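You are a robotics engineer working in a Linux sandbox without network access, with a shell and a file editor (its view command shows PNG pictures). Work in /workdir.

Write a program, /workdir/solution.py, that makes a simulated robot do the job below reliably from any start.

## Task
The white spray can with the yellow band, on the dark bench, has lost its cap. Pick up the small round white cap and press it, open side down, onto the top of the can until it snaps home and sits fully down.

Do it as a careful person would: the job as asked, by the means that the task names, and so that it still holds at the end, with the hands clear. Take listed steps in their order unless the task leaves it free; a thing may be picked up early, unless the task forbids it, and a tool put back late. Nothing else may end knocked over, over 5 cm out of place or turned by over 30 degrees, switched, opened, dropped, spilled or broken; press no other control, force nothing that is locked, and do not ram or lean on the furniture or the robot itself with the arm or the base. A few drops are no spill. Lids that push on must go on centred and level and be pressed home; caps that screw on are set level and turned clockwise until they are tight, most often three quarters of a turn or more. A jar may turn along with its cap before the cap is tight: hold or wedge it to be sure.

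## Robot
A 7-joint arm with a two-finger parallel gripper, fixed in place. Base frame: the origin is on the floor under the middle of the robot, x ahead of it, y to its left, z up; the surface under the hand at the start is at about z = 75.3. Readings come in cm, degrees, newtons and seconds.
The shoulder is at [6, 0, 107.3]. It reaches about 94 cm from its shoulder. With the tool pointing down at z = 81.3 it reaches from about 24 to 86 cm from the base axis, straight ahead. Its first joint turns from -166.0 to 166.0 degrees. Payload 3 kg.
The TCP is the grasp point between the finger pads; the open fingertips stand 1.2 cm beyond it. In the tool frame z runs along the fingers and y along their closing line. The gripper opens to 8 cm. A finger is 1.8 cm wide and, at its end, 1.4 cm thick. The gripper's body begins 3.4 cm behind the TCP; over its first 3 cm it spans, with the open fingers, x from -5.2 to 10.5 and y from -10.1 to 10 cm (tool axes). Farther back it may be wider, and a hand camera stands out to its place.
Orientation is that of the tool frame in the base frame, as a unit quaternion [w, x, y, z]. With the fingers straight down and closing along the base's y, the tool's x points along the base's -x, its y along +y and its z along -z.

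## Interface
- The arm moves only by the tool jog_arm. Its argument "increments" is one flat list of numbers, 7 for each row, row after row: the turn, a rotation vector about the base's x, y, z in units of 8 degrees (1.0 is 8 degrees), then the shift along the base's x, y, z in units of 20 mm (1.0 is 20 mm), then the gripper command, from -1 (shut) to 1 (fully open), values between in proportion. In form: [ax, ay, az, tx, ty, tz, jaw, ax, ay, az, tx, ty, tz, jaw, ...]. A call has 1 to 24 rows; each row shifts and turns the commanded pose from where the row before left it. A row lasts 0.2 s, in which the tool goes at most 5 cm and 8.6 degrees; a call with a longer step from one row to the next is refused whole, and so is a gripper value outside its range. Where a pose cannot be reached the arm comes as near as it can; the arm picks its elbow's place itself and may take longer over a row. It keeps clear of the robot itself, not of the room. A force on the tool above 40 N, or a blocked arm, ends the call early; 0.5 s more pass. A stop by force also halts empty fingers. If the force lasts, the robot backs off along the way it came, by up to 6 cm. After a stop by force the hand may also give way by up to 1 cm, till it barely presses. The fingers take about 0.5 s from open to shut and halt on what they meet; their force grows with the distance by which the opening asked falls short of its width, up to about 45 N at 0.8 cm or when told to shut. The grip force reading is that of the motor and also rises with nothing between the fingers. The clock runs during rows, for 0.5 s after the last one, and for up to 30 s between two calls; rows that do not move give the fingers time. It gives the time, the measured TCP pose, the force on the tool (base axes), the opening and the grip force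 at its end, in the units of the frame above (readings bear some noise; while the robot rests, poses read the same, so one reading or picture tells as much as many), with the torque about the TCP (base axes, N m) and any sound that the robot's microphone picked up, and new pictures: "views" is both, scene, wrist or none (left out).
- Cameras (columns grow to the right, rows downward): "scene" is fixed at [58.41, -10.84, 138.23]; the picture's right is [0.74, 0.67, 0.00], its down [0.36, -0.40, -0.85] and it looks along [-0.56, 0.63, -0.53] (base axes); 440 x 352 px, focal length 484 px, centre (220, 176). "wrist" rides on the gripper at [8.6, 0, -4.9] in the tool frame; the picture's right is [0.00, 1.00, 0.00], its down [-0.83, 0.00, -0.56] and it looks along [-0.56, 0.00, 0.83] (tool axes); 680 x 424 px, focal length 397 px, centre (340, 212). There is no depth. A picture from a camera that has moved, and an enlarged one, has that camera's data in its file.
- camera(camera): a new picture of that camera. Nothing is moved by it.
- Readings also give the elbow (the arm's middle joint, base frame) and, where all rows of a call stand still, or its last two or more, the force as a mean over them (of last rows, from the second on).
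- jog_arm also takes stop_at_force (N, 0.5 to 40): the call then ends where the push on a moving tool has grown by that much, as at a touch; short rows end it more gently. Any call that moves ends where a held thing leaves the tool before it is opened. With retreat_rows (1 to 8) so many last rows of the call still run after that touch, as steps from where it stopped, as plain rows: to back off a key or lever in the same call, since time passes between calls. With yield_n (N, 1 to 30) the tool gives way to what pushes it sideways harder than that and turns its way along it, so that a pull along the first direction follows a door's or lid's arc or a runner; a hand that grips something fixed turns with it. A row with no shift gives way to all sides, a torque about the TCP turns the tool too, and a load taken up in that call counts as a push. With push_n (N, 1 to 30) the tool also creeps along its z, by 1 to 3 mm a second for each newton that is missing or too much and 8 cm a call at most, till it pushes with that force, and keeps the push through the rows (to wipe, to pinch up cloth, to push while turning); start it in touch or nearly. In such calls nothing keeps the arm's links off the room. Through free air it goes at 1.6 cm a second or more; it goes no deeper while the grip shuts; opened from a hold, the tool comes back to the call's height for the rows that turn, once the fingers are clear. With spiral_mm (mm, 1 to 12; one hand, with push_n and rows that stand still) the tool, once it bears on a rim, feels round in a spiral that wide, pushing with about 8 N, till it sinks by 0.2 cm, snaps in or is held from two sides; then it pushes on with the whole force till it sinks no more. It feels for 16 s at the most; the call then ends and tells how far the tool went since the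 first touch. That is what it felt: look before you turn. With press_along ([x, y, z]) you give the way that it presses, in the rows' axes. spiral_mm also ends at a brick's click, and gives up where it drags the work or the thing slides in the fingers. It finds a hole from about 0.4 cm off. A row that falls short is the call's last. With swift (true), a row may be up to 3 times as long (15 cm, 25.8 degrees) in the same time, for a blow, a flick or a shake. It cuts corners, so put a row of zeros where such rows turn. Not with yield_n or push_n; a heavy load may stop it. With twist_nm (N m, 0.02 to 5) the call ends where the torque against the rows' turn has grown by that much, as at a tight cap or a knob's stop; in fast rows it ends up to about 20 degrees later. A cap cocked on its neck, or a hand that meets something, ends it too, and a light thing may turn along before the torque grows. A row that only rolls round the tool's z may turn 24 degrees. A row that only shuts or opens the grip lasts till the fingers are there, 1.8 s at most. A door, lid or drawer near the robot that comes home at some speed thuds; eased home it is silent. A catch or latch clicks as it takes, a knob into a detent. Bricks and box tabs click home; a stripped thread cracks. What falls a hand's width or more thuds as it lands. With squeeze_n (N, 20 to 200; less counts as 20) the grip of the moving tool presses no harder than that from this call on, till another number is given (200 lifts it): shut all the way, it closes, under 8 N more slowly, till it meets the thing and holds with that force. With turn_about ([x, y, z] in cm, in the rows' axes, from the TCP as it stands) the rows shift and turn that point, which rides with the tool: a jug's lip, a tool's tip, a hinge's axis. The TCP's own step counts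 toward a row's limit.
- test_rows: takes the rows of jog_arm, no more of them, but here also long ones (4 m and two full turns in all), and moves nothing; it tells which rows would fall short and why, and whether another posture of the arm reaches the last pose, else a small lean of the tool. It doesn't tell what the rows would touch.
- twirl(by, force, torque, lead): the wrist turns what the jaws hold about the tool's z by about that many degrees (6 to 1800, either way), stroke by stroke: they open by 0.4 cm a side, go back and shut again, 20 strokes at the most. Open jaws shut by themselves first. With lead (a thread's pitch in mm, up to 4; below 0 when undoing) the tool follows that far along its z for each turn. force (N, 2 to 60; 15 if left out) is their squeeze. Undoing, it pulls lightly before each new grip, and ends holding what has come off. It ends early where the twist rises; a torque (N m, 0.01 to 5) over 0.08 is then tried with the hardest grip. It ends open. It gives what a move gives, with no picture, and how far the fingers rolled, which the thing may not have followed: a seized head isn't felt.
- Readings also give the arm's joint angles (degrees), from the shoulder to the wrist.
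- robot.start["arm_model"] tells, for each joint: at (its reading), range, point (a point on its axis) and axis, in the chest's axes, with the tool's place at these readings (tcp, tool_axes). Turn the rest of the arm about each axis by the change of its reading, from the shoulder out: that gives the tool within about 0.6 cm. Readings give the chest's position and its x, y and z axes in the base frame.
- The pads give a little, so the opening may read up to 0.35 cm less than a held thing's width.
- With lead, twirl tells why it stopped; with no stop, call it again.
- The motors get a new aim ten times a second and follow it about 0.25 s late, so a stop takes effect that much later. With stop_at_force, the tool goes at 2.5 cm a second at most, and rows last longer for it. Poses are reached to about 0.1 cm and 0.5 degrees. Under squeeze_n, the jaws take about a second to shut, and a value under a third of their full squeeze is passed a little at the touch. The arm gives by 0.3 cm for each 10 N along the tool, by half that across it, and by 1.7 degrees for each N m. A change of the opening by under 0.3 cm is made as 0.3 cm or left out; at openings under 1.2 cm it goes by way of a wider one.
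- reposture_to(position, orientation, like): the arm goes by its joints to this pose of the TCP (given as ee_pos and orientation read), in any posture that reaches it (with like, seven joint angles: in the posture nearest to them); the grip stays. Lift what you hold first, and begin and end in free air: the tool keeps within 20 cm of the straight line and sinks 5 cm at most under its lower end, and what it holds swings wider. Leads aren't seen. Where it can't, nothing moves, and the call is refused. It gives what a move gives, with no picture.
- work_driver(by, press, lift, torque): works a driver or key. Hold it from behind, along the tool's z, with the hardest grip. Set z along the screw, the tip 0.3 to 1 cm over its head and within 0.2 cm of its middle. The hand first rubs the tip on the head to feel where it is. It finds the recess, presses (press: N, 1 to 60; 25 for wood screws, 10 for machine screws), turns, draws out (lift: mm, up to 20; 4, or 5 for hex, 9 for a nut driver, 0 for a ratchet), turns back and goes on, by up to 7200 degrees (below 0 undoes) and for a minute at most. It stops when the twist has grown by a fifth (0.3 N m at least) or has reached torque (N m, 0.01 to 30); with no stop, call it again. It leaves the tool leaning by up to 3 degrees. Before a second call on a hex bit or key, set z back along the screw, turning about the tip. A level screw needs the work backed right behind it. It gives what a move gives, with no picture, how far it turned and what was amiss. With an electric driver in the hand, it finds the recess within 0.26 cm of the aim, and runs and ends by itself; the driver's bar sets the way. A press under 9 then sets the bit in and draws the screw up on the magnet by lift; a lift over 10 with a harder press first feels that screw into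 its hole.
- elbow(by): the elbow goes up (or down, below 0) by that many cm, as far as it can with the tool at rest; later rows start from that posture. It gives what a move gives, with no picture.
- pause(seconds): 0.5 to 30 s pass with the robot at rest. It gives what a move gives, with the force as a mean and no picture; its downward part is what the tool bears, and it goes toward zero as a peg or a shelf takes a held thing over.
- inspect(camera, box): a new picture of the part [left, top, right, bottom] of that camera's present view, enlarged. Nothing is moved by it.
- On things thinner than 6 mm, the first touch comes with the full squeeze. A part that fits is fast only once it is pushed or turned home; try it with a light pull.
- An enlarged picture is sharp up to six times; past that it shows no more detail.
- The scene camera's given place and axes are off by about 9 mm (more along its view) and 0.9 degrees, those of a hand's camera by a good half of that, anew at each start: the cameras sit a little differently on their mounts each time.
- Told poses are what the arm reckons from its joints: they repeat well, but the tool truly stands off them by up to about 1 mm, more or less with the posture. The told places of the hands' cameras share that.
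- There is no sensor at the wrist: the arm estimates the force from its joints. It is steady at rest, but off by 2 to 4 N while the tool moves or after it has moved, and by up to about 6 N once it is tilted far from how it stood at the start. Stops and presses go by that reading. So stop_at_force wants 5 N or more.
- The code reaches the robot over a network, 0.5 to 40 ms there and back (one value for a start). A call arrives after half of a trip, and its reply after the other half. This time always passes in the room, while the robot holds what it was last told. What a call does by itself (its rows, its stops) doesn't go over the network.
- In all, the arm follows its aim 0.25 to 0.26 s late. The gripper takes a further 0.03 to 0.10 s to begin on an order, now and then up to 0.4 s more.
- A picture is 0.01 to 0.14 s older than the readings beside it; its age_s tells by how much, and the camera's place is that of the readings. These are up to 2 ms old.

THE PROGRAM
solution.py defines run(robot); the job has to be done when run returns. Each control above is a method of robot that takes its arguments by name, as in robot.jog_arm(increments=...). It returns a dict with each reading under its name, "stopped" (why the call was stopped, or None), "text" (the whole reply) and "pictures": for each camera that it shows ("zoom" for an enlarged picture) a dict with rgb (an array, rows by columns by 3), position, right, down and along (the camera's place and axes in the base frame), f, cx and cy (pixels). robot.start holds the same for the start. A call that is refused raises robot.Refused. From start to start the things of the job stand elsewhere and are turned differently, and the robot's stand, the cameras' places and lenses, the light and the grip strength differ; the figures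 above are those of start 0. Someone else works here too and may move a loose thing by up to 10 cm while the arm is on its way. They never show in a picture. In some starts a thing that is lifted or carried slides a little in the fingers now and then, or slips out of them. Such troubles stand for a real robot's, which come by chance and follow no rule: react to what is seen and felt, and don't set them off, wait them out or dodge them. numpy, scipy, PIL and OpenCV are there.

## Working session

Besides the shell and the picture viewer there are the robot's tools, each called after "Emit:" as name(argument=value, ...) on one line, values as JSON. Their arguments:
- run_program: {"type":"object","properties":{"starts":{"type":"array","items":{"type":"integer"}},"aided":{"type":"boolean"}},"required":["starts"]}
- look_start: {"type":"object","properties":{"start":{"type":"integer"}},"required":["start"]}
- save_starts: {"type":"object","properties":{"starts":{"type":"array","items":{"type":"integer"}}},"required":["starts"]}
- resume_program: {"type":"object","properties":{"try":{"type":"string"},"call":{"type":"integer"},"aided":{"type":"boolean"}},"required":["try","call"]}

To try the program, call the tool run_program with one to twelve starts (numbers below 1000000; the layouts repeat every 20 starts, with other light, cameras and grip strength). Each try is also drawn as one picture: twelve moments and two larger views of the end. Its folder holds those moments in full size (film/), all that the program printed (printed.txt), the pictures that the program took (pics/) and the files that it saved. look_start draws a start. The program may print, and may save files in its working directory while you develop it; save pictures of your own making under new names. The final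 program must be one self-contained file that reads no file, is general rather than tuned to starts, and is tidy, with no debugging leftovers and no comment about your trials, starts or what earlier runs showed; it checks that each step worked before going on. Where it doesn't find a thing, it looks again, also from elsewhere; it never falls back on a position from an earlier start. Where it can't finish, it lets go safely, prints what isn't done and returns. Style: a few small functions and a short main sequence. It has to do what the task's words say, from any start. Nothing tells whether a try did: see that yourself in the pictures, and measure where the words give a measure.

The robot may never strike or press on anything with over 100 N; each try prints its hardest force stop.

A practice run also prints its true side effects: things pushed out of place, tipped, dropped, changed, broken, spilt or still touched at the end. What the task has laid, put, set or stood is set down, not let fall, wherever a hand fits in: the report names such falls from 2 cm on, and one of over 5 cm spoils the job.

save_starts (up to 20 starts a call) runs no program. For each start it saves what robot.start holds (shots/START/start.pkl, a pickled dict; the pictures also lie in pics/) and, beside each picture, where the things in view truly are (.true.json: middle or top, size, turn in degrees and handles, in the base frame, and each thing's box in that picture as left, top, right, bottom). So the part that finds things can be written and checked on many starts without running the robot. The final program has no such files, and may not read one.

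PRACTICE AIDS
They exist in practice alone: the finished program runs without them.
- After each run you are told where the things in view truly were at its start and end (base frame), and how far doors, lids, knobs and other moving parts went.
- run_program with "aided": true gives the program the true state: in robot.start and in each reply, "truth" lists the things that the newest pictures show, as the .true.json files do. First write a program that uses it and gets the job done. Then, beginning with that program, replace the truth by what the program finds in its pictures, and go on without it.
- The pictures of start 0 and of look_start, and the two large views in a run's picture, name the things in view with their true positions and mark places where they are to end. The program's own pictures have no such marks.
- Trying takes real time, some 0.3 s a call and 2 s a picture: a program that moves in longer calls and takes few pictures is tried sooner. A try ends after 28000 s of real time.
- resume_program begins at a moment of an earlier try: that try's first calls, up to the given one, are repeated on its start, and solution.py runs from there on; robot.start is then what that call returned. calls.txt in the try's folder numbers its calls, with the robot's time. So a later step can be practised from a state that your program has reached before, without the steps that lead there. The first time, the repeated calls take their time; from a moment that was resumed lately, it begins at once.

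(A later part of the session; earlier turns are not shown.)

View /workdir/pics/a.png

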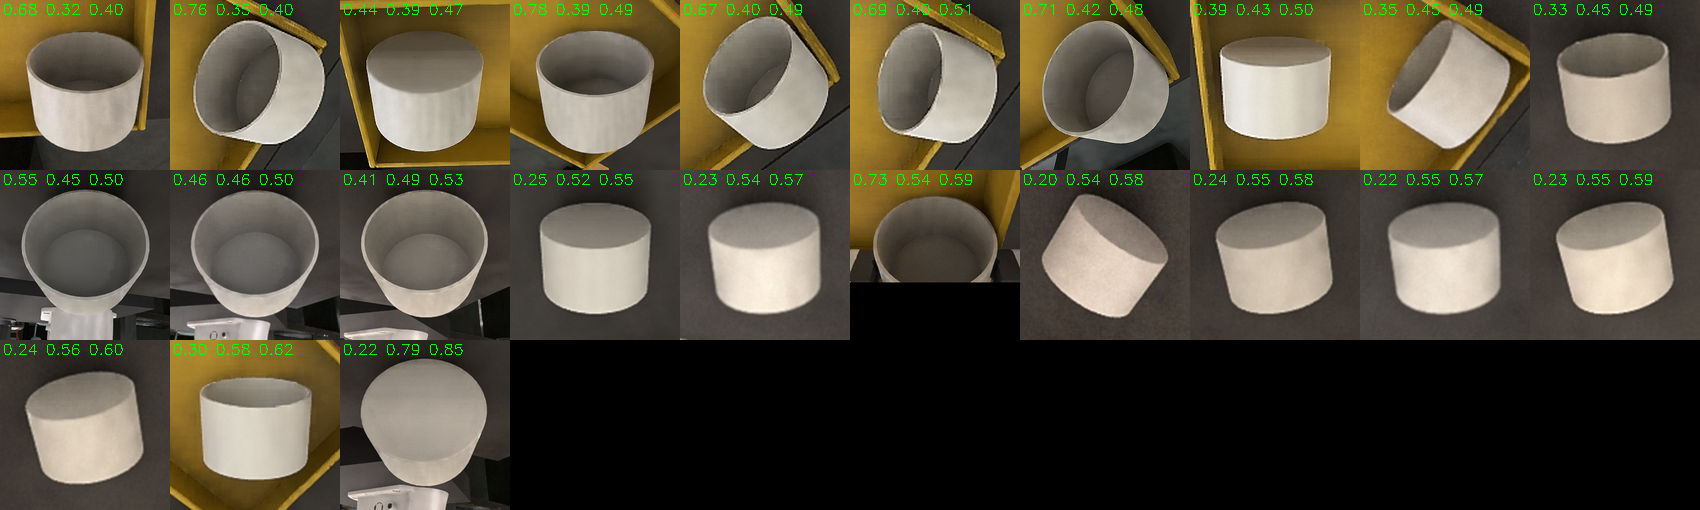

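```bash
cd /workdir; cat dev/main.py
```

```text
"""Put the white cap on the spray can and press it until it snaps home.

Lengths are in cm, angles in degrees, forces in N. Can, cap and mug are found as cylinders
whose outline is fitted to the edges in a picture. The cap's axis points to its closed end.
"""
from collections import namedtuple
from itertools import product

import cv2
import numpy as np
from scipy.ndimage import map_coordinates
from scipy.optimize import least_squares
from scipy.spatial.distance import cdist
from scipy.spatial.transform import Rotation

Shape = namedtuple("Shape", "radius height")
Sighting = namedtuple("Sighting", "centre axis support")

CAN = Shape(3.09, 13.1)  # without the nozzle
CAP = Shape(2.895, 3.68)
MUG = Shape(3.9, 9.5)
NOZZLE_HEIGHT = 2.4
TRAY_HEIGHT = 3.5
BENCH_Z = 75.3  # a first guess; the can tells the true height

UP = np.array([0.0, 0.0, 1.0])
SEAT = (CAN.height / 2 + 0.25 + CAP.height / 2) * UP  # from the can's middle to the fitted cap's
SHOULDER = np.array([6.0, 0.0, 107.3])
HOVER = 25.5  # height of the tool over the bench for looking and travelling
LOW = 9.5  # the same for carrying the cap over the tray's rim
GAP = NOZZLE_HEIGHT + 1.5  # the cap is lined up this far over its seat
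FINGERTIP = 1.2
OPENING = 7.0
SQUEEZE = 30
PRESS_FORCE = 30
LEAN_RANGE = (-30, 60)  # within it, a hand at the cap's height clears the bench
ATTEMPTS = 30
PATIENCE = 6  # setbacks other than slips


class Setback(Exception):
    """A step did not work."""


class Slip(Setback):
    """The cap has left the fingers."""


# ---------------------------------------------------------------- geometry

def unit(v):
    return v / (np.linalg.norm(v, axis=-1, keepdims=True) + 1e-9)


def at_height(point, z):
    return np.array([point[0], point[1], z])


def apart(a, b):
    """Horizontal distance."""
    return np.linalg.norm((a - b)[..., :2], axis=-1)


def wrap(angle):
    return (angle + 180) % 360 - 180


def heading(yaw):
    return np.array([np.cos(np.radians(yaw)), np.sin(np.radians(yaw)), 0.0])


def yaw_of(direction):
    return np.degrees(np.arctan2(direction[1], direction[0]))


def bearing(point):
    return yaw_of(point - SHOULDER)


def polar(yaw, reach, z):
    """The point at this bearing and horizontal distance from the shoulder."""
    return at_height(SHOULDER + reach * heading(yaw), z)


def facing(yaw, lean=0, roll=0):
    """Fingers down and the wrist camera looking towards yaw; a lean above 0 raises the camera."""
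    return Rotation.from_euler("ZYX", [yaw, 180 + lean, roll], degrees=True)


def change(pose, other):
    """The shift and the turn from one pose to another."""
    return other[0] - pose[0], (other[1] * pose[1].inv()).as_rotvec(degrees=True)


def wrist_twist(position, rotation):
    """Roughly how far the last joint is from the middle of its range."""
    return wrap(yaw_of(rotation.apply([0, 1, 0])) - bearing(position) - 135)


def righting_lean(axis_in_tool):
    """The lean of the hand at which a cap that is held like this is upright."""
    return np.degrees(np.arctan2(axis_in_tool[0], -axis_in_tool[2]))


def box(*spans, step=1.5):
    """Points that fill a box."""
    return np.array(list(product(*[np.linspace(a, b, int((b - a) / step) + 2) for a, b in spans])))


# ---------------------------------------------------------------- seeing

class View:
    """A picture and its camera; mount is a shift and a turn that correct the camera, in its own axes."""

    def __init__(self, picture, mount=np.zeros(6)):
        axes = np.array([picture[name] for name in ("right", "down", "along")], float)
        self.eye = picture["position"] + mount[:3] @ axes
        self.axes = Rotation.from_rotvec(mount[3:] @ axes).apply(axes)
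        self.f, self.middle = picture["f"], np.array([picture["cx"], picture["cy"]]) - 0.5
        self.rgb = cv2.GaussianBlur(np.asarray(picture["rgb"], np.float32), (0, 0), 0.8)
        self.grain = np.median(np.linalg.norm(np.diff(self.rgb, axis=1), axis=2))
        hue, saturation, self.value = cv2.split(cv2.cvtColor(self.rgb, cv2.COLOR_RGB2HSV))
        self.yellow = (abs(hue - 45) < 15) & (saturation > 0.6) & (self.value > 40)
        self.pale = (saturation < 0.4) & (self.value > 95)

    def project(self, points):
        local = (points - self.eye) @ self.axes.T
        return self.middle + self.f * local[..., :2] / np.maximum(local[..., 2:], 1.0)

    def shows(self, pixels):
        return np.all((pixels > 2) & (pixels < np.array(self.value.shape[::-1]) - 3), axis=-1)

    def scale(self, point):
        """Pixels per cm."""
        return self.f / max((point - self.eye) @ self.axes[2], 5.0)

    def area(self, pixels):
        """Mask of the convex hull of these pixels."""
        hull = cv2.convexHull(np.round(pixels).astype(np.int32))
        return cv2.fillConvexPoly(np.zeros(self.value.shape, np.uint8), hull, 1) > 0


def sample(layer, pixels, mode="constant"):
    return map_coordinates(np.asarray(layer, np.float32), [pixels[..., 1], pixels[..., 0]], order=1, mode=mode)


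def outline(view, shape, centre, axis=UP):
    """Pixels and normals along a cylinder's near rim (48), far rim (24) and two sides (12 each)."""
    part = np.repeat([0, 1, 2], [48, 24, 24])[:, None]
    around = np.r_[np.linspace(-0.98, 0.98, 48), np.linspace(-0.95, 0.95, 24), [-1] * 12, [1] * 12][:, None]
    along = np.r_[[0.5] * 48, [-0.5] * 24, np.tile(np.linspace(-0.44, 0.44, 12), 2)][:, None]
    to_eye = view.eye - centre[..., None, :]
    rise = to_eye @ axis[:, None]
    aside = to_eye - rise * axis
    arc = np.arccos(shape.radius / np.maximum(np.linalg.norm(aside, axis=-1, keepdims=True), shape.radius))
    angle = around * np.where((part == 0) & (abs(rise) > shape.height / 2), np.pi, arc)
    spokes = np.cos(angle) * unit(aside) + np.sin(angle) * np.cross(axis, unit(aside))
    points = centre[..., None, :] + shape.radius * spokes + np.copysign(shape.height, rise) * along * axis
    pixels = view.project(points)
    tangents = view.project(points + 0.01 * np.where(part == 2, axis, np.cross(axis, spokes))) - pixels
    return pixels, unit(tangents)[..., ::-1] * [1, -1]


def nearest_edges(view, pixels, normals, reach):
    """How far along each normal the likeliest edge lies, and how clear it is, from 0 to 1."""
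    steps = 0.25 * np.arange(-int(4 * reach) - 3, int(4 * reach) + 4)
    lines = pixels[:, None] + steps[:, None] * normals[:, None]
    colours = np.stack([sample(view.rgb[..., c], lines, "nearest") for c in range(3)], axis=-1)
    slope = np.linalg.norm(colours[:, 4:] - colours[:, :-4], axis=-1)
    floor = np.maximum(np.maximum(slope[:, 2:], slope[:, :-2]), 2 + 2 * view.grain)
    clarity = (slope[:, 1:-1] >= floor) * slope[:, 1:-1] / (slope[:, 1:-1] + 15)
    best = np.argmax(clarity * np.exp(-0.5 * (steps[3:-3] / reach) ** 2), axis=1)
    return steps[3:-3][best], clarity[np.arange(len(best)), best] * view.shows(pixels)


def fit(view, shape, centre, axis=UP, may_tilt=False):
    """Draw a guessed cylinder onto the picture's edges. Support is the share of its outline that they bear out."""
    scale = view.scale(centre)

    def pose(q):
        return centre + q[:3], unit(axis + q[3:] / shape.radius) if may_tilt else axis

    def misfit(q):
        gaps = np.sum((outline(view, shape, *pose(q))[0] - pixels) * normals, axis=1) - offsets
        return np.r_[gaps * np.sqrt(clarity), 0.1 * q]

    q = np.zeros(6 if may_tilt else 3)
    for reach in np.geomspace(max(0.7 * scale, 4), max(0.1 * scale, 2), 5):
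        pixels, normals = outline(view, shape, *pose(q))
        offsets, clarity = nearest_edges(view, pixels, normals, reach)
        q = least_squares(misfit, q, loss="cauchy", f_scale=reach / 5, max_nfev=8).x
    pixels, normals = outline(view, shape, *pose(q))
    on_edge = nearest_edges(view, pixels, normals, max(0.07 * scale, 1))[1] > 0
    return Sighting(*pose(q), on_edge.sum() / max(view.shows(pixels).sum(), 50))


def candidates(view, shape, heights, mask, axes=(UP,), count=3):
    """The places, in reach and within the mask, and the axes whose outline best matches the picture."""
    grid = np.stack(np.meshgrid(np.r_[-50:100:0.6], np.r_[-90:90:0.6], heights), axis=-1).reshape(-1, 3)
    grid = grid[(abs(apart(grid, SHOULDER) - 57) < 35) & (sample(mask, view.project(grid)) > 0.5)]
    if not len(grid):
        return
    tone = np.log(view.rgb + 25)
    field = np.sum((cv2.Sobel(tone, -1, 1, 0) + 1j * cv2.Sobel(tone, -1, 0, 1)) ** 2, axis=2)
    field /= abs(field) + 0.15
    blur = 0.2 * view.scale(np.median(grid, axis=0))
    real, imaginary = (cv2.GaussianBlur(np.float32(part), (0, 0), blur) for part in (field.real, field.imag))

    def match(centres, axis):
        pixels, normals = outline(view, shape, centres, axis)
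        wanted = (normals @ [1, 1j]) ** 2
        return np.mean(sample(real, pixels) * wanted.real + sample(imaginary, pixels) * wanted.imag, axis=1)

    batches = np.array_split(grid, len(grid) // 1000 + 1)
    scores = np.array([np.concatenate([match(batch, axis) for batch in batches]) for axis in axes])
    for _ in range(count):
        which, where = np.unravel_index(scores.argmax(), scores.shape)
        yield grid[where], axes[which]
        scores[np.ix_(abs(np.dot(axes, axes[which])) > 0.8, apart(grid, grid[where]) < 2)] = -1


def best_of(sightings, support):
    return max((s for s in sightings if s.support > support), key=lambda s: s.support, default=None)


def find_standing(view, shape, bench):
    """Pale cylinders on the bench. Their support allows for a camera that sits a little askew."""
    z = bench.z + shape.height / 2
    for centre, _ in candidates(view, shape, z + np.linspace(-2.4, 2.4, 5), view.pale):
        upright = best_of([fit(view, shape, centre + rise * UP) for rise in (0, 1.5, -1.5)], 0.3)
        if upright and abs(upright.centre[2] - z) < 4.5:
            askew = fit(view, shape, upright.centre, may_tilt=True)
            yield upright._replace(support=max(upright.support, askew.support * (askew.axis[2] > 0.996)))


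def find_can(view, bench):
    """The pale cylinder of the can's size that has a yellow band round its foot."""
    def banded(can):
        front = yaw_of(view.eye - can.centre)
        band = [can.centre + CAN.radius * heading(front + a) - 4.8 * UP for a in range(-50, 51, 10)]
        return sample(view.yellow, view.project(np.array(band))).mean() > 0.3

    return best_of(filter(banded, find_standing(view, CAN, bench)), 0.65)


def shows_hollow(view, centre, axis):
    """Whether the cap's end on this side is the open one: the closed end is evenly bright."""
    across = np.linalg.svd([axis])[2][1:]
    disc = box((-1, 1), (-1, 1), step=0.05)
    disc = disc[np.linalg.norm(disc, axis=1) < 0.88] @ across * CAP.radius
    pixels = view.project(centre + axis * CAP.height / 2 + disc)
    tones = sample(view.value, pixels, "nearest")[sample(view.yellow, pixels) == 0]
    return len(tones) > 0 and np.ptp(np.percentile(tones, [8, 97])) > 0.15 * np.median(tones)


def find_cap(view, bench):
    """The cap in any attitude on the bench, or else on top of the can."""
    mask = view.pale & ~view.area(outline(view, CAN, bench.can)[0])
    if bench.mug is not None:
        mask &= ~view.area(outline(view, MUG, bench.mug)[0])
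    tipped = [heading(a) for a in range(0, 180, 18)]
    tipped += [unit(heading(a) + rise * UP) for rise, step in ((0.6, 24), (1.7, 40)) for a in range(0, 360, step)]
    on_can = bench.can + SEAT
    searches = (candidates(view, CAP, bench.z + 2.1, mask),
                candidates(view, CAP, bench.z + 3.3, mask, tipped, 5),
                [(on_can + shift, UP) for shift in box((-0.6, 0.6), (-0.6, 0.6), (0, 0.3))])
    found = []
    for guesses in searches:
        for centre, axis in guesses:
            cap = fit(view, CAP, centre, axis, may_tilt=True)
            if np.linalg.norm(cap.centre - centre) < 0.06 * np.linalg.norm(view.eye - centre):
                found.append(cap)
        if best_of(found, 0.88):
            break
    cap = best_of(found, 0.65)
    if cap is None:
        return None
    near_end = cap.axis * np.sign(cap.axis @ (view.eye - cap.centre))
    return cap._replace(axis=-near_end if shows_hollow(view, cap.centre, near_end) else near_end)


def find_tray_rim(view, bench):
    """Points along the rim of the yellow tray, if it is in view."""
    can_area = view.area(outline(view, Shape(CAN.radius + 0.5, CAN.height + 1), bench.can)[0])
    count, labels, stats, _ = cv2.connectedComponentsWithStats(np.uint8(view.yellow & ~can_area))
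    if count < 2:
        return None
    inside = view.area(np.argwhere(labels == 1 + stats[1:, cv2.CC_STAT_AREA].argmax())[:, ::-1])
    grid = np.mgrid[-40:40:0.15, -40:40:0.15, 0:1].reshape(3, -1).T + at_height(view.eye, bench.z)
    for height in (0, TRAY_HEIGHT):
        grid = grid[sample(inside, view.project(grid + height * UP)) > 0.5]
    if not 150 < len(grid) * 0.15 ** 2 < 220:
        return None
    middle, size, angle = cv2.minAreaRect(np.float32(grid[:, :2]))
    corners = cv2.boxPoints((middle, (size[0] - 0.3, size[1] - 0.3), angle))
    return np.linspace(corners, np.roll(corners, 1, axis=0), 40).reshape(-1, 2)


# ---------------------------------------------------------------- the bench and the hand

class Bench:
    """Where the bench's top and the things on it were last seen."""

    FINGER = np.r_[box((-1, 1), (3, OPENING / 2 + 1.6), (-0.8, FINGERTIP), step=0.5),
                   box((-1.1, 1.1), (3, OPENING / 2 + 2.8), (-3.4, -1.2), step=0.7)]
    HAND = np.r_[FINGER, FINGER * [1, -1, 1], box((-5.3, 5.3), (-10.3, 10.3), (-10, -3.4)),
                 box((5, 10.5), (-2.5, 2.5), (-10, -3.4)), box((-5, 5), (-5, 5), (-26, -10), step=2.5)]

    def __init__(self):
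        self.z, self.can, self.cap, self.mug, self.tray = BENCH_Z, None, None, None, None

    def survey(self, view):
        can = find_can(view, self)
        if can:
            self.can = at_height(can.centre, self.can[2])
        mug = best_of((s for s in find_standing(view, MUG, self) if apart(s.centre, self.can) > 6), 0.7)
        if mug:
            self.mug = mug.centre
        tray = find_tray_rim(view, self)
        if tray is not None:
            self.tray = tray

    def clearance(self, position, rotation):
        """The room, beyond a margin, between the hand in this pose and the can, the mug and the tray."""
        on_can = np.linalg.norm(position - self.can - SEAT) < 3
        posts = [] if on_can else [(*self.can[:2], CAN.radius + 0.8, CAN.height + NOZZLE_HEIGHT)]
        posts += [] if self.mug is None else [(*self.mug[:2], 2 * MUG.radius, MUG.height + 1)]
        posts += [] if self.tray is None else [(*point, 0.4, TRAY_HEIGHT) for point in self.tray]
        posts = np.reshape(posts, (-1, 4))
        along = rotation.apply(UP)
        to_elbow = SHOULDER + 30 * UP - position
        wrist = position - 20.7 * along + 8.8 * unit(to_elbow - (to_elbow @ along) * along)
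        points = np.r_[position + rotation.apply(self.HAND), wrist + box((-7, 7), (-7, 7), (-5.5, 0), step=3)]
< truncated lines 335-417 >
...n, rotation, z):
        """Whether the arm can travel at height z and come down to this pose, with a little to spare."""
        poses = [self.aim] + self.route(at_height(position, z), rotation) + [(position - 3 * UP, rotation)]
        increments = [value for a, b in zip(poses, poses[1:]) for value in self.row(*change(a, b))]
        return "every row is in reach" in self.robot.test_rows(increments=increments)["text"]

    def reposture(self, position, rotation, like):
        orientation = np.roll(rotation.as_quat(), 1).tolist()
        self.reply = self.robot.reposture_to(position=position.tolist(), orientation=orientation, like=like)
        self.aim = self.position, self.rotation

    def grip(self, opening):
        self.jaw, self.load = opening / 4 - 1, None
        self.jog(np.zeros(3), rows=3, squeeze_n=SQUEEZE)

    def release(self, z):
        """Open the fingers wide and go straight up to this height."""
        self.grip(8)
        self.move(at_height(self.position, z))

    def carries(self, cap):
        """Note where the cap sits in the fingers."""
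        to_tool = self.rotation.inv()
        self.load = cap._replace(centre=to_tool.apply(cap.centre - self.position), axis=to_tool.apply(cap.axis))

    def picture(self, camera):
        return self.robot.camera(camera=camera)["pictures"][camera]

    def look(self):
        return View(self.picture("wrist"), self.mount)


def clear_post(hand):
    """If the forearm is behind the post on the robot's stand, fold the arm and bring it past over the shoulder."""
    yaw, reach, z = bearing(hand.position), apart(hand.position, SHOULDER), hand.position[2]
    front, ahead = polar(70, 44, 112), facing(70)
    if yaw < 100 or hand.reaches(front, ahead, front[2]):
        return
    hand.move(polar(yaw + 8, reach + 8, z))
    for waypoint in (160, 46, 112), (175, 28, 123), (160, 10, 130), (60, 30, 123):
        hand.move(polar(*waypoint), ahead)
    hand.reposture(front, ahead, like=[70, -20, 0, 130, 0, 70, 0])


# ---------------------------------------------------------------- finding things

def places_to_look(hand, bench, find, last_seen):
    """Where the thing was last seen, where the scene camera shows it, then all over the bench."""
    if last_seen is not None:
        yield last_seen
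    middle = bearing(hand.position if last_seen is None else last_seen)
    for turn, reach in [(0, 38), (-30, 38), (-25, 60), (0, 72), (25, 60), (30, 38), (55, 44), (0, 52), (-55, 44)]:
        hint = find(View(hand.picture("scene")), bench)
        if hint and (last_seen is None or apart(hint.centre, last_seen) > 3):
            last_seen = hint.centre
            yield last_seen
        yield polar(np.clip(middle + turn, -100, 100), reach, bench.z)


def locate(hand, bench, find, last_seen, name, stand_off=0):
    """Bring the wrist camera over a thing. Returns the sighting and the view."""
    for place in places_to_look(hand, bench, find, last_seen):
        for _ in range(3):
            reach = np.clip(apart(place, SHOULDER) - stand_off, 32, 72)
            pose = polar(bearing(place), reach, bench.z + HOVER), facing(bearing(place))
            if not hand.reaches(*pose, bench.z + HOVER):
                break
            hand.travel(*pose)
            view = hand.look()
            seen = find(view, bench)
            if seen is None:
                break
            if apart(seen.centre, place) < 2.5:
                return seen, view
            place = seen.centre
    raise Setback(f"the {name} is nowhere to be seen")


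def calibrate(hand, bench):
    """Find how the wrist camera truly sits, such that the can shows upright and in one place from all sides."""
    can = locate(hand, bench, find_can, bench.can, "can")[0].centre
    bench.can, pictures = can, [hand.picture("wrist")]
    for turn, roll, distance in ((-40, -15, 10), (0, 25, 16), (50, -15, 10)):
        rotation = facing(bearing(can) + turn, 0, roll)
        hand.move(can + CAN.height / 2 * UP - distance * rotation.apply(UP), rotation)
        pictures.append(hand.picture("wrist"))
    rows, seen = [np.c_[np.zeros((6, 3)), np.diag(np.repeat([0.05, 3.0], 3))]], [np.zeros(6)]
    sightings = [(view, can) for view in map(View, pictures) if (can := find_can(view, bench))]
    if len(sightings) < 3:
        raise Setback("the can went out of sight")
    for view, can in sightings:
        can = fit(view, CAN, can.centre, may_tilt=True)
        for rise in (CAN.height / 2, -CAN.height / 2):
            end = can.centre + rise * can.axis
            rows.append(np.c_[np.eye(3), -view.axes.T, -np.cross(view.axes, end - view.eye).T])
            seen.append(end - rise * UP)
    solution, misfit = np.linalg.lstsq(np.vstack(rows), np.concatenate(seen), rcond=None)[:2]
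    if misfit[0] > 0.2:
        raise Setback("the views of the can disagree")
    bench.can, bench.z, hand.mount = solution[:3], solution[2] - CAN.height / 2, solution[3:]


def see_held_cap(hand, view):
    """Measure the cap in the fingers, where it may have slid. Returns whether it could be made out."""
    fits = []
    for turn, down, aside in product((0, 18, -18), (0, 0.9), (0, 0.7, -0.7)):
        axis = Rotation.from_euler("y", turn, degrees=True).apply(hand.load.axis)
        centre = hand.position + hand.rotation.apply(hand.load.centre + [aside, 0, down])
        fits.append(fit(view, CAP, centre, hand.rotation.apply(axis), may_tilt=True))
        if fits[-1].support > 0.85:
            break
    cap = best_of(fits, 0.65)
    if cap:
        hand.carries(cap)
    return cap is not None


def see_loose_cap(hand, bench):
    """Find the cap and what stands round it; look at a tipped cap again, from where one of its ends shows best."""
    cap, view = locate(hand, bench, find_cap, bench.cap, "cap", stand_off=5)
    bench.cap = cap.centre
    bench.survey(view)
    if abs(cap.axis[2]) < 0.9:
        options = []
        for turn in range(-90, 181, 15):
            yaw = bearing(cap.centre) + turn
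            pose = at_height(cap.centre - 9 * heading(yaw), bench.z + HOVER), facing(yaw)
            options.append((abs(turn) - 1000 * abs(cap.axis @ unit(1.5 * UP - heading(yaw))), [pose]))
        hand.travel(*choose_pose(hand, bench, options, "look at the cap"))
        cap = find_cap(hand.look(), bench)
        if cap is None or apart(cap.centre, bench.cap) > 3:
            raise Setback("the cap is not where it was seen")
    return cap


# ---------------------------------------------------------------- handling the cap

def choose_pose(hand, bench, options, purpose, ample=0.8):
    """Of options (cost, poses), the first pose of the cheapest one whose poses all have room and are in reach."""
    ranked = []
    for cost, poses in options:
        room = min(bench.clearance(*pose) for pose in poses)
        if room > 0 and all(abs(wrist_twist(*pose)) < 145 for pose in poses):
            ranked.append((cost - 15 * min(room, ample) + 40 * hand.failures_at(poses[0]), poses))
    for _, poses in sorted(ranked, key=lambda option: option[0])[:60]:
        if all(hand.reaches(*pose, bench.z + HOVER) for pose in poses):
            hand.chosen = poses[0]
            return poses[0]
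    raise Setback(f"there is no room to {purpose}")


def grasps(cap, bench):
    """Grasps across the cap's diameter; those from which it is soonest upright cost least."""
    ahead = bearing(cap.centre)
    if abs(cap.axis[2]) > 0.99:
        yaws = ahead + np.arange(0, 360, 7.5)
    else:
        yaws = yaw_of(cap.axis) + np.array([0, 12, -12, 180, 192, 168])
    deep = cap.centre[2] + 0.4 + 0.4 * abs(cap.axis[2])
    over_rim = max(deep, bench.z + TRAY_HEIGHT + FINGERTIP + 0.1)
    for yaw, (lean, z) in product(yaws, [(0, deep), (0, over_rim), (-30, deep), (-20, deep), (30, deep)]):
        rotation = facing(yaw, lean)
        axis = rotation.inv().apply(cap.axis)
        needed = righting_lean(axis)
        turning = abs(needed - np.clip(needed, *LEAN_RANGE)) + 80 * (abs(needed) > 10) + 200 * abs(axis[1])
        yield turning + 25 * (z - deep) + 0.05 * abs(wrap(yaw - ahead)), [(at_height(cap.centre, z), rotation)]


def grasp(hand, bench):
    cap = see_loose_cap(hand, bench)
    position, rotation = choose_pose(hand, bench, grasps(cap, bench), "grasp the cap")
    hand.grip(OPENING)
    hand.travel(at_height(position, bench.z + HOVER - 5), rotation)
    hand.move(position + 5 * UP, step=1, stop_at_force=10)
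    near = fit(hand.look(), CAP, cap.centre, cap.axis, may_tilt=True)
    if near.support < 0.55 or np.linalg.norm(near.centre - cap.centre) > 0.8:
        raise Setback("the cap is not where it was seen")
    hand.move(at_height(near.centre, position[2]), step=0.25, stop_at_force=8)
    hand.grip(0)
    closing = hand.rotation.apply([0, 1, 0])
    hand.carries(near._replace(axis=unit(near.axis - (near.axis @ closing) * closing)))
    if not hand.holding:
        hand.grip(OPENING)
        raise Setback("the fingers missed the cap")


def resting_places(load, bench):
    """Poses that rest the held cap between the things on the bench, each with the grasp that would follow."""
    needed = righting_lean(load.axis)
    lean = np.clip(needed, *LEAN_RANGE)
    if not (abs(needed - lean) < 35 or abs(abs(needed - lean) - 90) < 15):
        lean = np.clip((needed + 45) % 90 - 45, *LEAN_RANGE)
    tilt = wrap(needed - lean)
    height = abs(heading(tilt)) @ [CAP.height / 2, CAP.radius, 0]
    tray = bench.cap if bench.tray is None else at_height(bench.tray.mean(axis=0), 0)
    middle = bearing((tray + (bench.can if bench.mug is None else bench.mug)) / 2)
    for reach, aside, turn in product(range(38, 57, 3), range(-12, 13, 3), range(-90, 91, 30)):
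        spot, yaw = polar(middle, reach, bench.z + height) + aside * heading(middle + 90), middle + turn
        release = spot - facing(yaw, lean).apply(load.centre), facing(yaw, lean)
        regrasp = spot + 0.5 * UP, facing(yaw + 180 * (-135 < tilt < -45), -25 * (abs(tilt) > 45))
        yield abs(aside) + abs(reach - 46) + abs(turn) / 10 + apart(spot, bench.cap) / 2, [release, regrasp]


def set_down(hand, bench):
    """Stand the held cap on a free part of the bench, as near to upright as the hand can turn it."""
    position, rotation = choose_pose(hand, bench, resting_places(hand.load, bench), "set the cap down", ample=3)
    low_way = [hand.aim] + hand.route(at_height(position, bench.z + LOW), rotation)
    hand.travel(at_height(position, bench.z + (LOW if bench.is_clear(low_way) else HOVER - 4)), rotation)
    hand.move(position + 1.5 * UP, step=1, stop_at_force=10)
    if not hand.jog(-2.7 * UP, rows=18, stop_at_force=6):
        raise Setback("there is nothing under the cap to set it on")
    bench.cap = hand.position + rotation.apply(hand.load.centre)
    hand.release(bench.z + HOVER)


def over_can(hand, bench):
    """The pose in which the held cap is level and centred, clear of the nozzle."""
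    rotation = Rotation.from_rotvec(np.cross(hand.aim[1].apply(hand.load.axis), UP)) * hand.aim[1]
    return bench.can + SEAT + GAP * UP - rotation.apply(hand.load.centre), rotation


def line_up(hand, bench):
    """Bring the held cap to 1 cm over its seat, by sight. Returns False if it needs a better grip first."""
    if not hand.holds_upright:
        return False
    hand.move(at_height(hand.aim[0], over_can(hand, bench)[0][2]))
    for _ in range(6):
        view = hand.look()
        if not (see_held_cap(hand, view) and hand.holds_upright):
            return False
        if apart(hand.position, bench.can) < 2:
            can = fit(view, CAN, bench.can)
            bench.can = (can if can.support > 0.6 else locate(hand, bench, find_can, bench.can, "can")[0]).centre
        position, rotation = over_can(hand, bench)
        shift, turn = change(hand.aim, (position, rotation))
        if np.linalg.norm(shift) < 0.3 and np.linalg.norm(turn) < 3:
            hand.move(position - (GAP - 1) * UP, rotation, step=0.5, stop_at_force=8)
            return True
        hand.travel(position, rotation)
    raise Setback("the cap could not be centred over the can")


def press(hand, depth):
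    """Go straight down in small steps till the cap snaps or the full force is reached. Returns the force."""
    line, rest = hand.aim[0], hand.reply["contact_force"][2]
    floor, force = line[2] - depth, 0
    while not hand.snapped and force < PRESS_FORCE and hand.position[2] > floor and hand.aim[0][2] > floor - 2:
        trim = 0.4 * (line - hand.position) * (force < 4)
        trouble = hand.jog(at_height(trim, -0.2))
        if trouble:
            raise Setback(trouble)
        force = hand.reply["contact_force"][2] - rest
    hand.move(at_height(hand.aim[0], hand.position[2] - 0.1), step=0.5)
    return force


def press_home(hand, bench):
    """Press the cap on; if it slides in the fingers before it snaps, let go and press on its top."""
    force = press(hand, 1.7)
    if hand.snapped:
        return
    if not 8 < force < PRESS_FORCE:
        raise Setback("the cap missed its seat")
    bench.cap = bench.can + SEAT
    hand.release(hand.position[2] + 7)
    cap = fit(hand.look(), CAP, bench.cap)
    if not is_seated(cap, bench):
        raise Setback("the cap does not sit on the can")
    hand.grip(0)
    hand.move(cap.centre + (CAP.height / 2 + FINGERTIP + 0.8) * UP, facing(bearing(cap.centre)), step=1)
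    press(hand, 1.5)


def is_seated(cap, bench):
    return cap.support > 0.55 and cap.axis[2] > 0.995 and np.linalg.norm(cap.centre - bench.can - SEAT) < 0.5


def attempt(hand, bench):
    """One go at the job, from whatever state things are in."""
    if not hand.mount.any():
        clear_post(hand)
        calibrate(hand, bench)
    if not hand.holding:
        grasp(hand, bench)
    if line_up(hand, bench):
        press_home(hand, bench)
    else:
        set_down(hand, bench)


def finish(hand, bench):
    """Let go, lift the hand clear and look whether the cap sits as it should."""
    if hand.holding and not hand.snapped:
        set_down(hand, bench)
    hand.release(bench.z + HOVER)
    if not hand.snapped:
        raise Setback("the cap has not snapped home on the can")
    if not is_seated(locate(hand, bench, find_cap, bench.can + SEAT, "cap")[0], bench):
        raise Setback("the cap snapped, but is not seen to sit level and fully down")


def run(robot):
    hand, bench = Hand(robot), Bench()
    for _ in range(ATTEMPTS):
        try:
            attempt(hand, bench)
        except (Setback, robot.Refused) as trouble:
            print(f"Setback: {trouble}.")
            if not isinstance(trouble, Slip):
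                hand.failed.append(hand.chosen)
        if hand.snapped or len(hand.failed) == PATIENCE:
            break
    try:
        finish(hand, bench)
        print("Done: the cap has snapped home and sits fully down on the can.")
    except (Setback, robot.Refused) as trouble:
        print(f"Not done: {trouble}.")
```

```bash
cd /workdir; cat dev/wrap.py dev/hooks.py dev/drop.py; cat dev/lib.py dev/h1.py dev/h2.py; ls dev; ls
```

```text
# ---- practice logging (never part of the final file)
import pickle as _pk
_run = run
def _note(*a):
    with open('trace.txt','a') as f: _print(*a,file=f)
_print = print
def print(*a): _note('>>',*a); _print(*a)
class _Log:
    def __init__(s, r): s._r=r; s.start=r.start; s.Refused=r.Refused; s.log=[('start',{},r.start)]
    def __getattr__(s, name):
        f=getattr(s._r,name)
        def g(**kw):
            r=f(**kw); s.log.append((name,kw,r))
            k={a:b for a,b in kw.items() if a!='increments'}
            tr=[(t['name'][-3:],*t['centre'],t['tilt']) for t in r.get('truth',[]) if t['name'].startswith(('spray','count'))]
            ex={a:b for a,b in r.items() if a not in('text','time','ee_pos','orientation','contact_force','ft_torque','width','gripper_force','joint angles','elbow','chest position','chest axes','truth','pictures','mean force') and not a.startswith('joints allow') and b is not None}
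            if name in('camera','inspect'): _note(f"#{len(s.log)-1} {kw['camera']} {tr}".replace("'",""))
            elif name=='test_rows': _note(f"#{len(s.log)-1} test {r['text'][:200]}")
            else: _note(f"#{len(s.log)-1} {name[:3]} {list(k.values())} t={r.get('time')} p={r.get('ee_pos')} F={r.get('contact_force')} w={r.get('width')} { {a:str(b)[:70] for a,b in ex.items() if not a.startswith('stopped in')} or ''}".replace("'",""))
            return r
        return g
def run(robot):
    np.set_printoptions(precision=2,suppress=True)
    L=_Log(robot)
    try: _run(L)
    finally: _pk.dump(L.log,open('log.pkl','wb'))

def _trace(name, fmt=None):
    f=globals()[name]
    def g(*a,**k):
        r=f(*a,**k); _note('  =',name,fmt(r,*a) if fmt else r); return r
    globals()[name]=g
_s=lambda s,*a: None if s is None else f'{s.centre} {s.axis} {s.support:.2f}'
_trace('find_can',_s); _trace('find_cap',_s); _trace('press')
_trace('calibrate',lambda r,h,b: f'{h.mount[:3]} {np.degrees(h.mount[3:])} {b.can} z={b.z:.2f}')
_trace('see_held_cap',lambda r,h,v: f'{r} {_s(h.load)}')
_trace('is_seated',lambda r,c,b: f'{r} {c.centre-b.can-SEAT} {c.axis} {c.support:.2f}')
_trace('choose_pose',lambda r,h,b,o,p: f'{p} {r[0]} yaw {yaw_of(r[1].apply([0,1,0]))-90:.0f} lean {np.degrees(np.arcsin(r[1].apply([1,0,0])[2])):.0f} room {b.clearance(*r):.2f} mug {b.mug}')
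_trace('find_tray_rim',lambda r,*a: None if r is None else f'{r.mean(0)} {np.round(cv2.minAreaRect(np.float32(r))[1],1)}')

# ---- practice: let the cap fall once, to exercise the recovery
_line_up=line_up; _state={'n':0}
def line_up(hand,bench):
    if _state['n']==0:
        _state['n']=1
        rng=np.random.default_rng(int(abs(hand.robot.start['ee_pos'][0])*100))
        f=rng.uniform(*DROP_F); lean=rng.uniform(*DROP_LEAN)*rng.choice([-1,1])
        p=at_height(bench.cap+f*(bench.can-bench.cap),bench.z+(rng.uniform(9,20) if f<.1 else HOVER))+np.r_[rng.uniform(-1.5,1.5,2),0]
        hand.move(p,facing(bearing(p),-abs(lean),lean/3))
        hand.grip(OPENING)
        raise Setback('practice drop')
    return _line_up(hand,bench)
import sys,pickle,glob,time,re,os; sys.path.insert(0,'/workdir/dev'); os.environ['OMP_NUM_THREADS']='1'
import main as M, numpy as np
from multiprocessing import Pool
from ov import *
np.set_printoptions(precision=2,suppress=True,linewidth=200)
def load(r):
    d=r if r.startswith('/') else '/workdir/runs/'+r.replace('_','_start')
    L=pickle.load(open(d+'/log.pkl','rb')); tr=open(d+'/trace.txt').read()
    m=re.search(r'= calibrate (.*)',tr)
    if not m: return L,tr,None,None
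    x=np.array([float(a) for a in re.findall(r'-?\d+\.\d*',m[1])]); mount=np.r_[x[:3],np.radians(x[3:6])]
    b=M.Bench(); b.can=x[6:9]; b.z=x[9]
    return L,tr,mount,b
def truth(rep,name='spray can cap'):
    t=[t for t in rep.get('truth',[]) if t['name']==name]; return t[0] if t else None
from lib import *
def job(r):
    L,tr,mount,b=load(r); out=[]
    if b is None: return out
    for i,(n,k,rep) in enumerate(L):
        if n=='camera' and k['camera']=='wrist' and (t:=truth(rep)) and 20<t['tilt']<160 and t['centre'][2]<b.z+6:
            v=M.View(rep['pictures']['wrist'],mount); c=np.array(t['centre']); a=np.radians(t['tilt'])
            s=M.best_of([M.fit(v,M.CAP,c,M.unit(M.heading(y)*np.sin(a)+abs(np.cos(a))*M.UP),True) for y in range(0,360 if abs(t['tilt']-90)>5 else 180,20)],.8)
            if s is None or np.linalg.norm(v.eye-c)>38: continue
            e=s.axis*np.sign(s.axis@(v.eye-s.centre)); vis=e@M.unit(v.eye-s.centre-1.84*e)
            if vis>.25 and not any(np.linalg.norm(o[4]-s.centre)<.5 and np.linalg.norm(np.array(o[2]['position'])-rep['pictures']['wrist']['position'])<3 for o in out): out.append((r[-12:],i,rep['pictures']['wrist'],mount,s.centre,e,vis))
    return out
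if __name__=='__main__':
    D=[d for a in sys.argv[1:] for d in sorted(glob.glob(f'/workdir/runs/{a}_*'))]
    S=sum(Pool(2).map(job,D),[]); pickle.dump(S,open('/workdir/dev/ends.pkl','wb')); print(len(S))
from lib import *
S=pickle.load(open('/workdir/dev/ends.pkl','rb')); ims=[]
def feats(v,c,e):
    ac=np.linalg.svd([e])[2][1:]; disc=M.box((-1,1),(-1,1),step=.05); disc=disc[np.linalg.norm(disc,axis=1)<.85]@ac*2.895
    px=v.project(c+1.84*e+disc); t=M.sample(v.value,px,'nearest')[M.sample(v.yellow,px)==0]
    top=np.percentile(v.value[v.area(M.outline(v,M.Shape(2.8,3.5),c,e)[0])],95)
    return np.ptp(np.percentile(t,[8,97]))/np.median(t),np.percentile(t,25)/top,np.median(t)/top
R=[]
for r,i,p,m,c,e,vis in S:
    v=M.View(p,m)
    if np.linalg.norm(v.eye-c)<20 and len(sys.argv)>1: continue
    f=feats(v,c,e); mm=v.project(c); h=4.6*v.scale(c)
    im=np.array(Image.fromarray(p['rgb']).crop((mm[0]-h,mm[1]-h,mm[0]+h,mm[1]+h)).resize((170,170),Image.LANCZOS))
    cv2.putText(im,' '.join(f'{x:.2f}' for x in f),(2,14),0,.5,(0,255,0),1); R.append((f[1],im))
mont([x[1] for x in sorted(R,key=lambda x:x[0])],10,'/workdir/pics/a.png')
base.py
bundle.py
crop.py
drop.py
e1.py
e2.py
e3.py
ends.pkl
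h1.py
h2.py
hooks.py
lib.py
main.py
main_v2.py
main_v3.py
mont.py
ov.py
show.py
starts.py
story.py
sum.py
t1.py
t2.py
t3.py
t4.py
t5.py
t6.py
t7.py
t8.py
v1.py
vis.py
wrap.py
dev
dump.py
dump2.py
pics
runs
shots
solution.py
start0
```

```bash
cd /workdir; sed -n 330,420p dev/main.py; cat dev/story.py dev/sum.py dev/crop.py dev/show.py dev/ov.py; ls runs | tr '\n' ' '
```

```text
        along = rotation.apply(UP)
        to_elbow = SHOULDER + 30 * UP - position
        wrist = position - 20.7 * along + 8.8 * unit(to_elbow - (to_elbow @ along) * along)
        points = np.r_[position + rotation.apply(self.HAND), wrist + box((-7, 7), (-7, 7), (-5.5, 0), step=3)]
        beside = cdist(points[:, :2], posts[:, :2]) - posts[:, 2]
        return np.maximum(beside, points[:, 2:] - self.z - posts[:, 3]).min(initial=10)

    def is_clear(self, poses):
        """Whether the hand has room all along the way through these poses."""
        for a, b in zip(poses, poses[1:]):
            shift, turn = change(a, b)
            for part in np.linspace(0.1, 1, 10):
                if self.clearance(a[0] + part * shift, Rotation.from_rotvec(part * turn, degrees=True) * a[1]) < 0:
                    return False
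        return True


class Hand:
    """The robot's controls, with the commanded pose kept track of."""

    def __init__(self, robot):
        self.robot, self.reply, self.jaw = robot, robot.start, 1.0
        self.aim = self.position, self.rotation
        self.mount = np.zeros(6)
        self.load = None  # the held cap, in the tool's frame
        self.snapped = False
        self.chosen, self.failed = None, []  # the pose last chosen, and those that ended in a setback

    @property
    def position(self):
        return np.array(self.reply["ee_pos"], float)

    @property
    def rotation(self):
        return Rotation.from_quat(np.roll(self.reply["orientation"], -1))

    @property
    def holding(self):
        return self.load is not None and abs(self.reply["width"] - 2 * CAP.radius) < 0.6

    @property
    def holds_upright(self):
        return self.holding and abs(righting_lean(self.load.axis)) < 15 and abs(self.load.centre[0]) < 1

    def failures_at(self, pose):
        changes = [change(pose, failed) for failed in self.failed if failed]
        return sum(np.linalg.norm(shift) < 2 and np.linalg.norm(turn) < 9 for shift, turn in changes)

    def row(self, shift, turn):
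        return [float(v) for v in (*turn / 8, *shift / 2, self.jaw)]

    def jog(self, shift, turn=np.zeros(3), rows=1, **options):
        """Shift and turn the tool in equal rows. Returns why it ended early, if it did."""
        self.aim = self.aim[0] + shift, Rotation.from_rotvec(turn, degrees=True) * self.aim[1]
        for done in range(0, rows, 24):
            increments = self.row(shift / rows, turn / rows) * min(24, rows - done)
            self.reply = self.robot.jog_arm(increments=increments, **options)
            self.snapped |= "snap" in str(self.reply.get("heard"))
            if self.reply["stopped"] or "out of reach" in self.reply["text"]:
                self.aim = self.position, self.rotation
                if "left the tool" in self.reply["text"]:
                    self.grip(OPENING)
                    raise Slip("the cap slipped out of the fingers")
                return self.reply["stopped"] or "a pose was out of reach"
        return None

    def move(self, position, rotation=None, step=3.0, **options):
        shift, turn = change(self.aim, (position, self.aim[1] if rotation is None else rotation))
        rows = int(max(np.linalg.norm(shift) / step, np.linalg.norm(turn) / 8)) + 1
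        trouble = self.jog(shift, turn, rows, **options)
        if trouble:
            raise Setback(trouble)

    def route(self, position, rotation):
        """The poses that lead to this one: straight up first, then across without winding the wrist past its limit."""
        above = at_height(self.aim[0], position[2])
        poses = [(above, self.aim[1])] if self.aim[0][2] < position[2] - 0.5 else []
        if abs(wrist_twist(*self.aim) - wrist_twist(position, rotation)) > 150:
            halfway = (above + position) / 2
            poses.append((halfway, facing(bearing(halfway) + 45)))
        return poses + [(position, rotation)]

    def travel(self, position, rotation):
        for pose in self.route(position, rotation):
            self.move(*pose)

    def reaches(self, position, rotation, z):
        """Whether the arm can travel at height z and come down to this pose, with a little to spare."""
        poses = [self.aim] + self.route(at_height(position, z), rotation) + [(position - 3 * UP, rotation)]
        increments = [value for a, b in zip(poses, poses[1:]) for value in self.row(*change(a, b))]
        return "every row is in reach" in self.robot.test_rows(increments=increments)["text"]
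import sys,glob,re
for d in sorted(glob.glob(f'/workdir/runs/{sys.argv[1]}_*'),key=lambda d:int(d.split('start')[1])):
    if len(sys.argv)>2 and d.split('start')[1] not in sys.argv[2:]: continue
    print('==',d.split('/')[-1]); on=False; truth=''; n=0
    for l in open(d+'/trace.txt'):
        l=re.sub(r' +',' ',l.strip())
        if l.startswith('>>'): on=True
        m=re.match(r'(#\d+) wrist',l)
        if m: t=re.search(r'\(cap, ([^)]*)',l); truth=m[1]+' T:'+(t[1] if t else '-')
        if on and n<int(__import__('os').environ.get('N',12)) and (l.startswith(('>>','= find_cap','= choose')) or 'stopped' in l or 'see_held_cap False' in l):
            if 'practice' in l: continue
            n+=1; print('  ',re.sub(r' mug .*','',l)[:130].replace('= choose_pose ','').replace('= find_cap ',''),truth if 'find_cap' in l else '')
import sys,pickle,glob,re,numpy as np
np.set_printoptions(precision=2,suppress=True)
for d in sorted(glob.glob(f'/workdir/runs/{sys.argv[1]}_*'),key=lambda d:int(d.split('start')[1])):
    L=pickle.load(open(d+'/log.pkl','rb')); tr=open(d+'/trace.txt').read()
    T={}; first={}
    for n,k,r in L:
        for t in r.get('truth',[]): T[t['name']]=t; first.setdefault(t['name'],t)
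    sn=[r['contact_force'][2] for n,k,r in L if 'snap' in str(r.get('heard'))]
    o=f"{d.split('/')[-1]} snap@{sn} t={max(r.get('time') or 0 for n,k,r in L)}"
    if 'spray can cap' in T:
        o+=f" cap-can {np.subtract(T['spray can cap']['centre'],T['spray can']['centre'])} tilt {T['spray can cap']['tilt']}"
        m=re.search(r'calibrate .* z=([\d.]+)',tr)
        if m: o+=f" zerr {float(m[1])-first['spray can']['foot_top_z'][0]:.2f}"
        o+=' moved '+str({n:round(float(np.linalg.norm(np.subtract(T[n]['centre'],first[n]['centre']))),1) for n in T if n not in('spray can cap','piercing punch') and np.linalg.norm(np.subtract(T[n]['centre'],first[n]['centre']))>.25})
    print(o,[l[3:60] for l in tr.split('\n') if l.startswith('>>') and 'Done' not in l])
import sys,pickle; sys.path.insert(0,'/workdir/dev')
from ov import *
import main as M
ims=[];C={}
for a in sys.argv[3:]:
    r,c=a.split(':'); r=r.replace('_','_start')
    if r not in C: C={r:pickle.load(open(f'/workdir/runs/{r}/log.pkl','rb'))}
    rep=C[r][int(c)][2]; p=rep['pictures']['wrist']; v=M.View(p)
    t=[t for t in rep['truth'] if t['name']=='spray can cap'][0]; cc=np.array(t['centre'])
    m=v.project(cc); h=8*v.scale(cc)
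    ims.append(np.array(Image.fromarray(p['rgb']).crop((m[0]-h,m[1]-h,m[0]+h,m[1]+h))))
mont(ims,int(sys.argv[1]),'/workdir/pics/a.png',int(sys.argv[2])); print(t)
import sys,pickle; sys.path.insert(0,'/workdir/dev')
from ov import *
# usage: show.py cols width run:call[:cam] ...
ims=[]
for a in sys.argv[3:]:
    r,c,*cam=a.split(':'); L=pickle.load(open(f'/workdir/runs/{r}/log.pkl','rb'))
    p=L[int(c)][2]['pictures']; ims.append((p[cam[0]] if cam else list(p.values())[0])['rgb'])
mont(ims,int(sys.argv[1]),'/workdir/pics/a.png',int(sys.argv[2]))
import numpy as np, cv2
from PIL import Image
def draw(M,pic,items,k=2,shift=0):
    v=M.View(pic,shift); im=cv2.resize(np.ascontiguousarray(pic['rgb']),None,fx=k,fy=k,interpolation=cv2.INTER_CUBIC)
    for sh,s in items:
        px,n=M.outline(v,sh,s.centre,s.axis)
        for p in px: cv2.circle(im,tuple(int(round(x)) for x in ((p+.5)*k-.5)*16),20,(255,0,0),-1,cv2.LINE_AA,4)
    return im
def mont(ims,cols,out,w=None):
    ims=[Image.fromarray(i) for i in ims]
    if w: ims=[i.resize((w,int(i.size[1]*w/i.size[0])),Image.LANCZOS) for i in ims]
    w=max(i.size[0] for i in ims);h=max(i.size[1] for i in ims)
    W=Image.new('RGB',(w*cols,h*((len(ims)+cols-1)//cols)))
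    for k,i in enumerate(ims): W.paste(i,(w*(k%cols),h*(k//cols)))
    W.save(out)
002_start0 003_start0 004_start1 004_start10 004_start11 004_start12 004_start2 004_start3 004_start4 004_start5 004_start6 004_start7 004_start8 004_start9 005_start19 006_start5 007_start10 007_start13 007_start19 007_start5 007_start8 008_start20 008_start21 008_start22 008_start23 008_start24 008_start26 008_start27 008_start29 008_start31 008_start32 008_start34 008_start35 009_start29 010_start29 011_start29 012_start29 013_start29 016_start1012 016_start1067 016_start1121 016_start1347 016_start29 017_start1067 017_start29 018_start1067 018_start1121 018_start20 018_start24 018_start29 019_start1067 019_start40 019_start42 019_start43 019_start45 019_start46 019_start48 019_start50 
```

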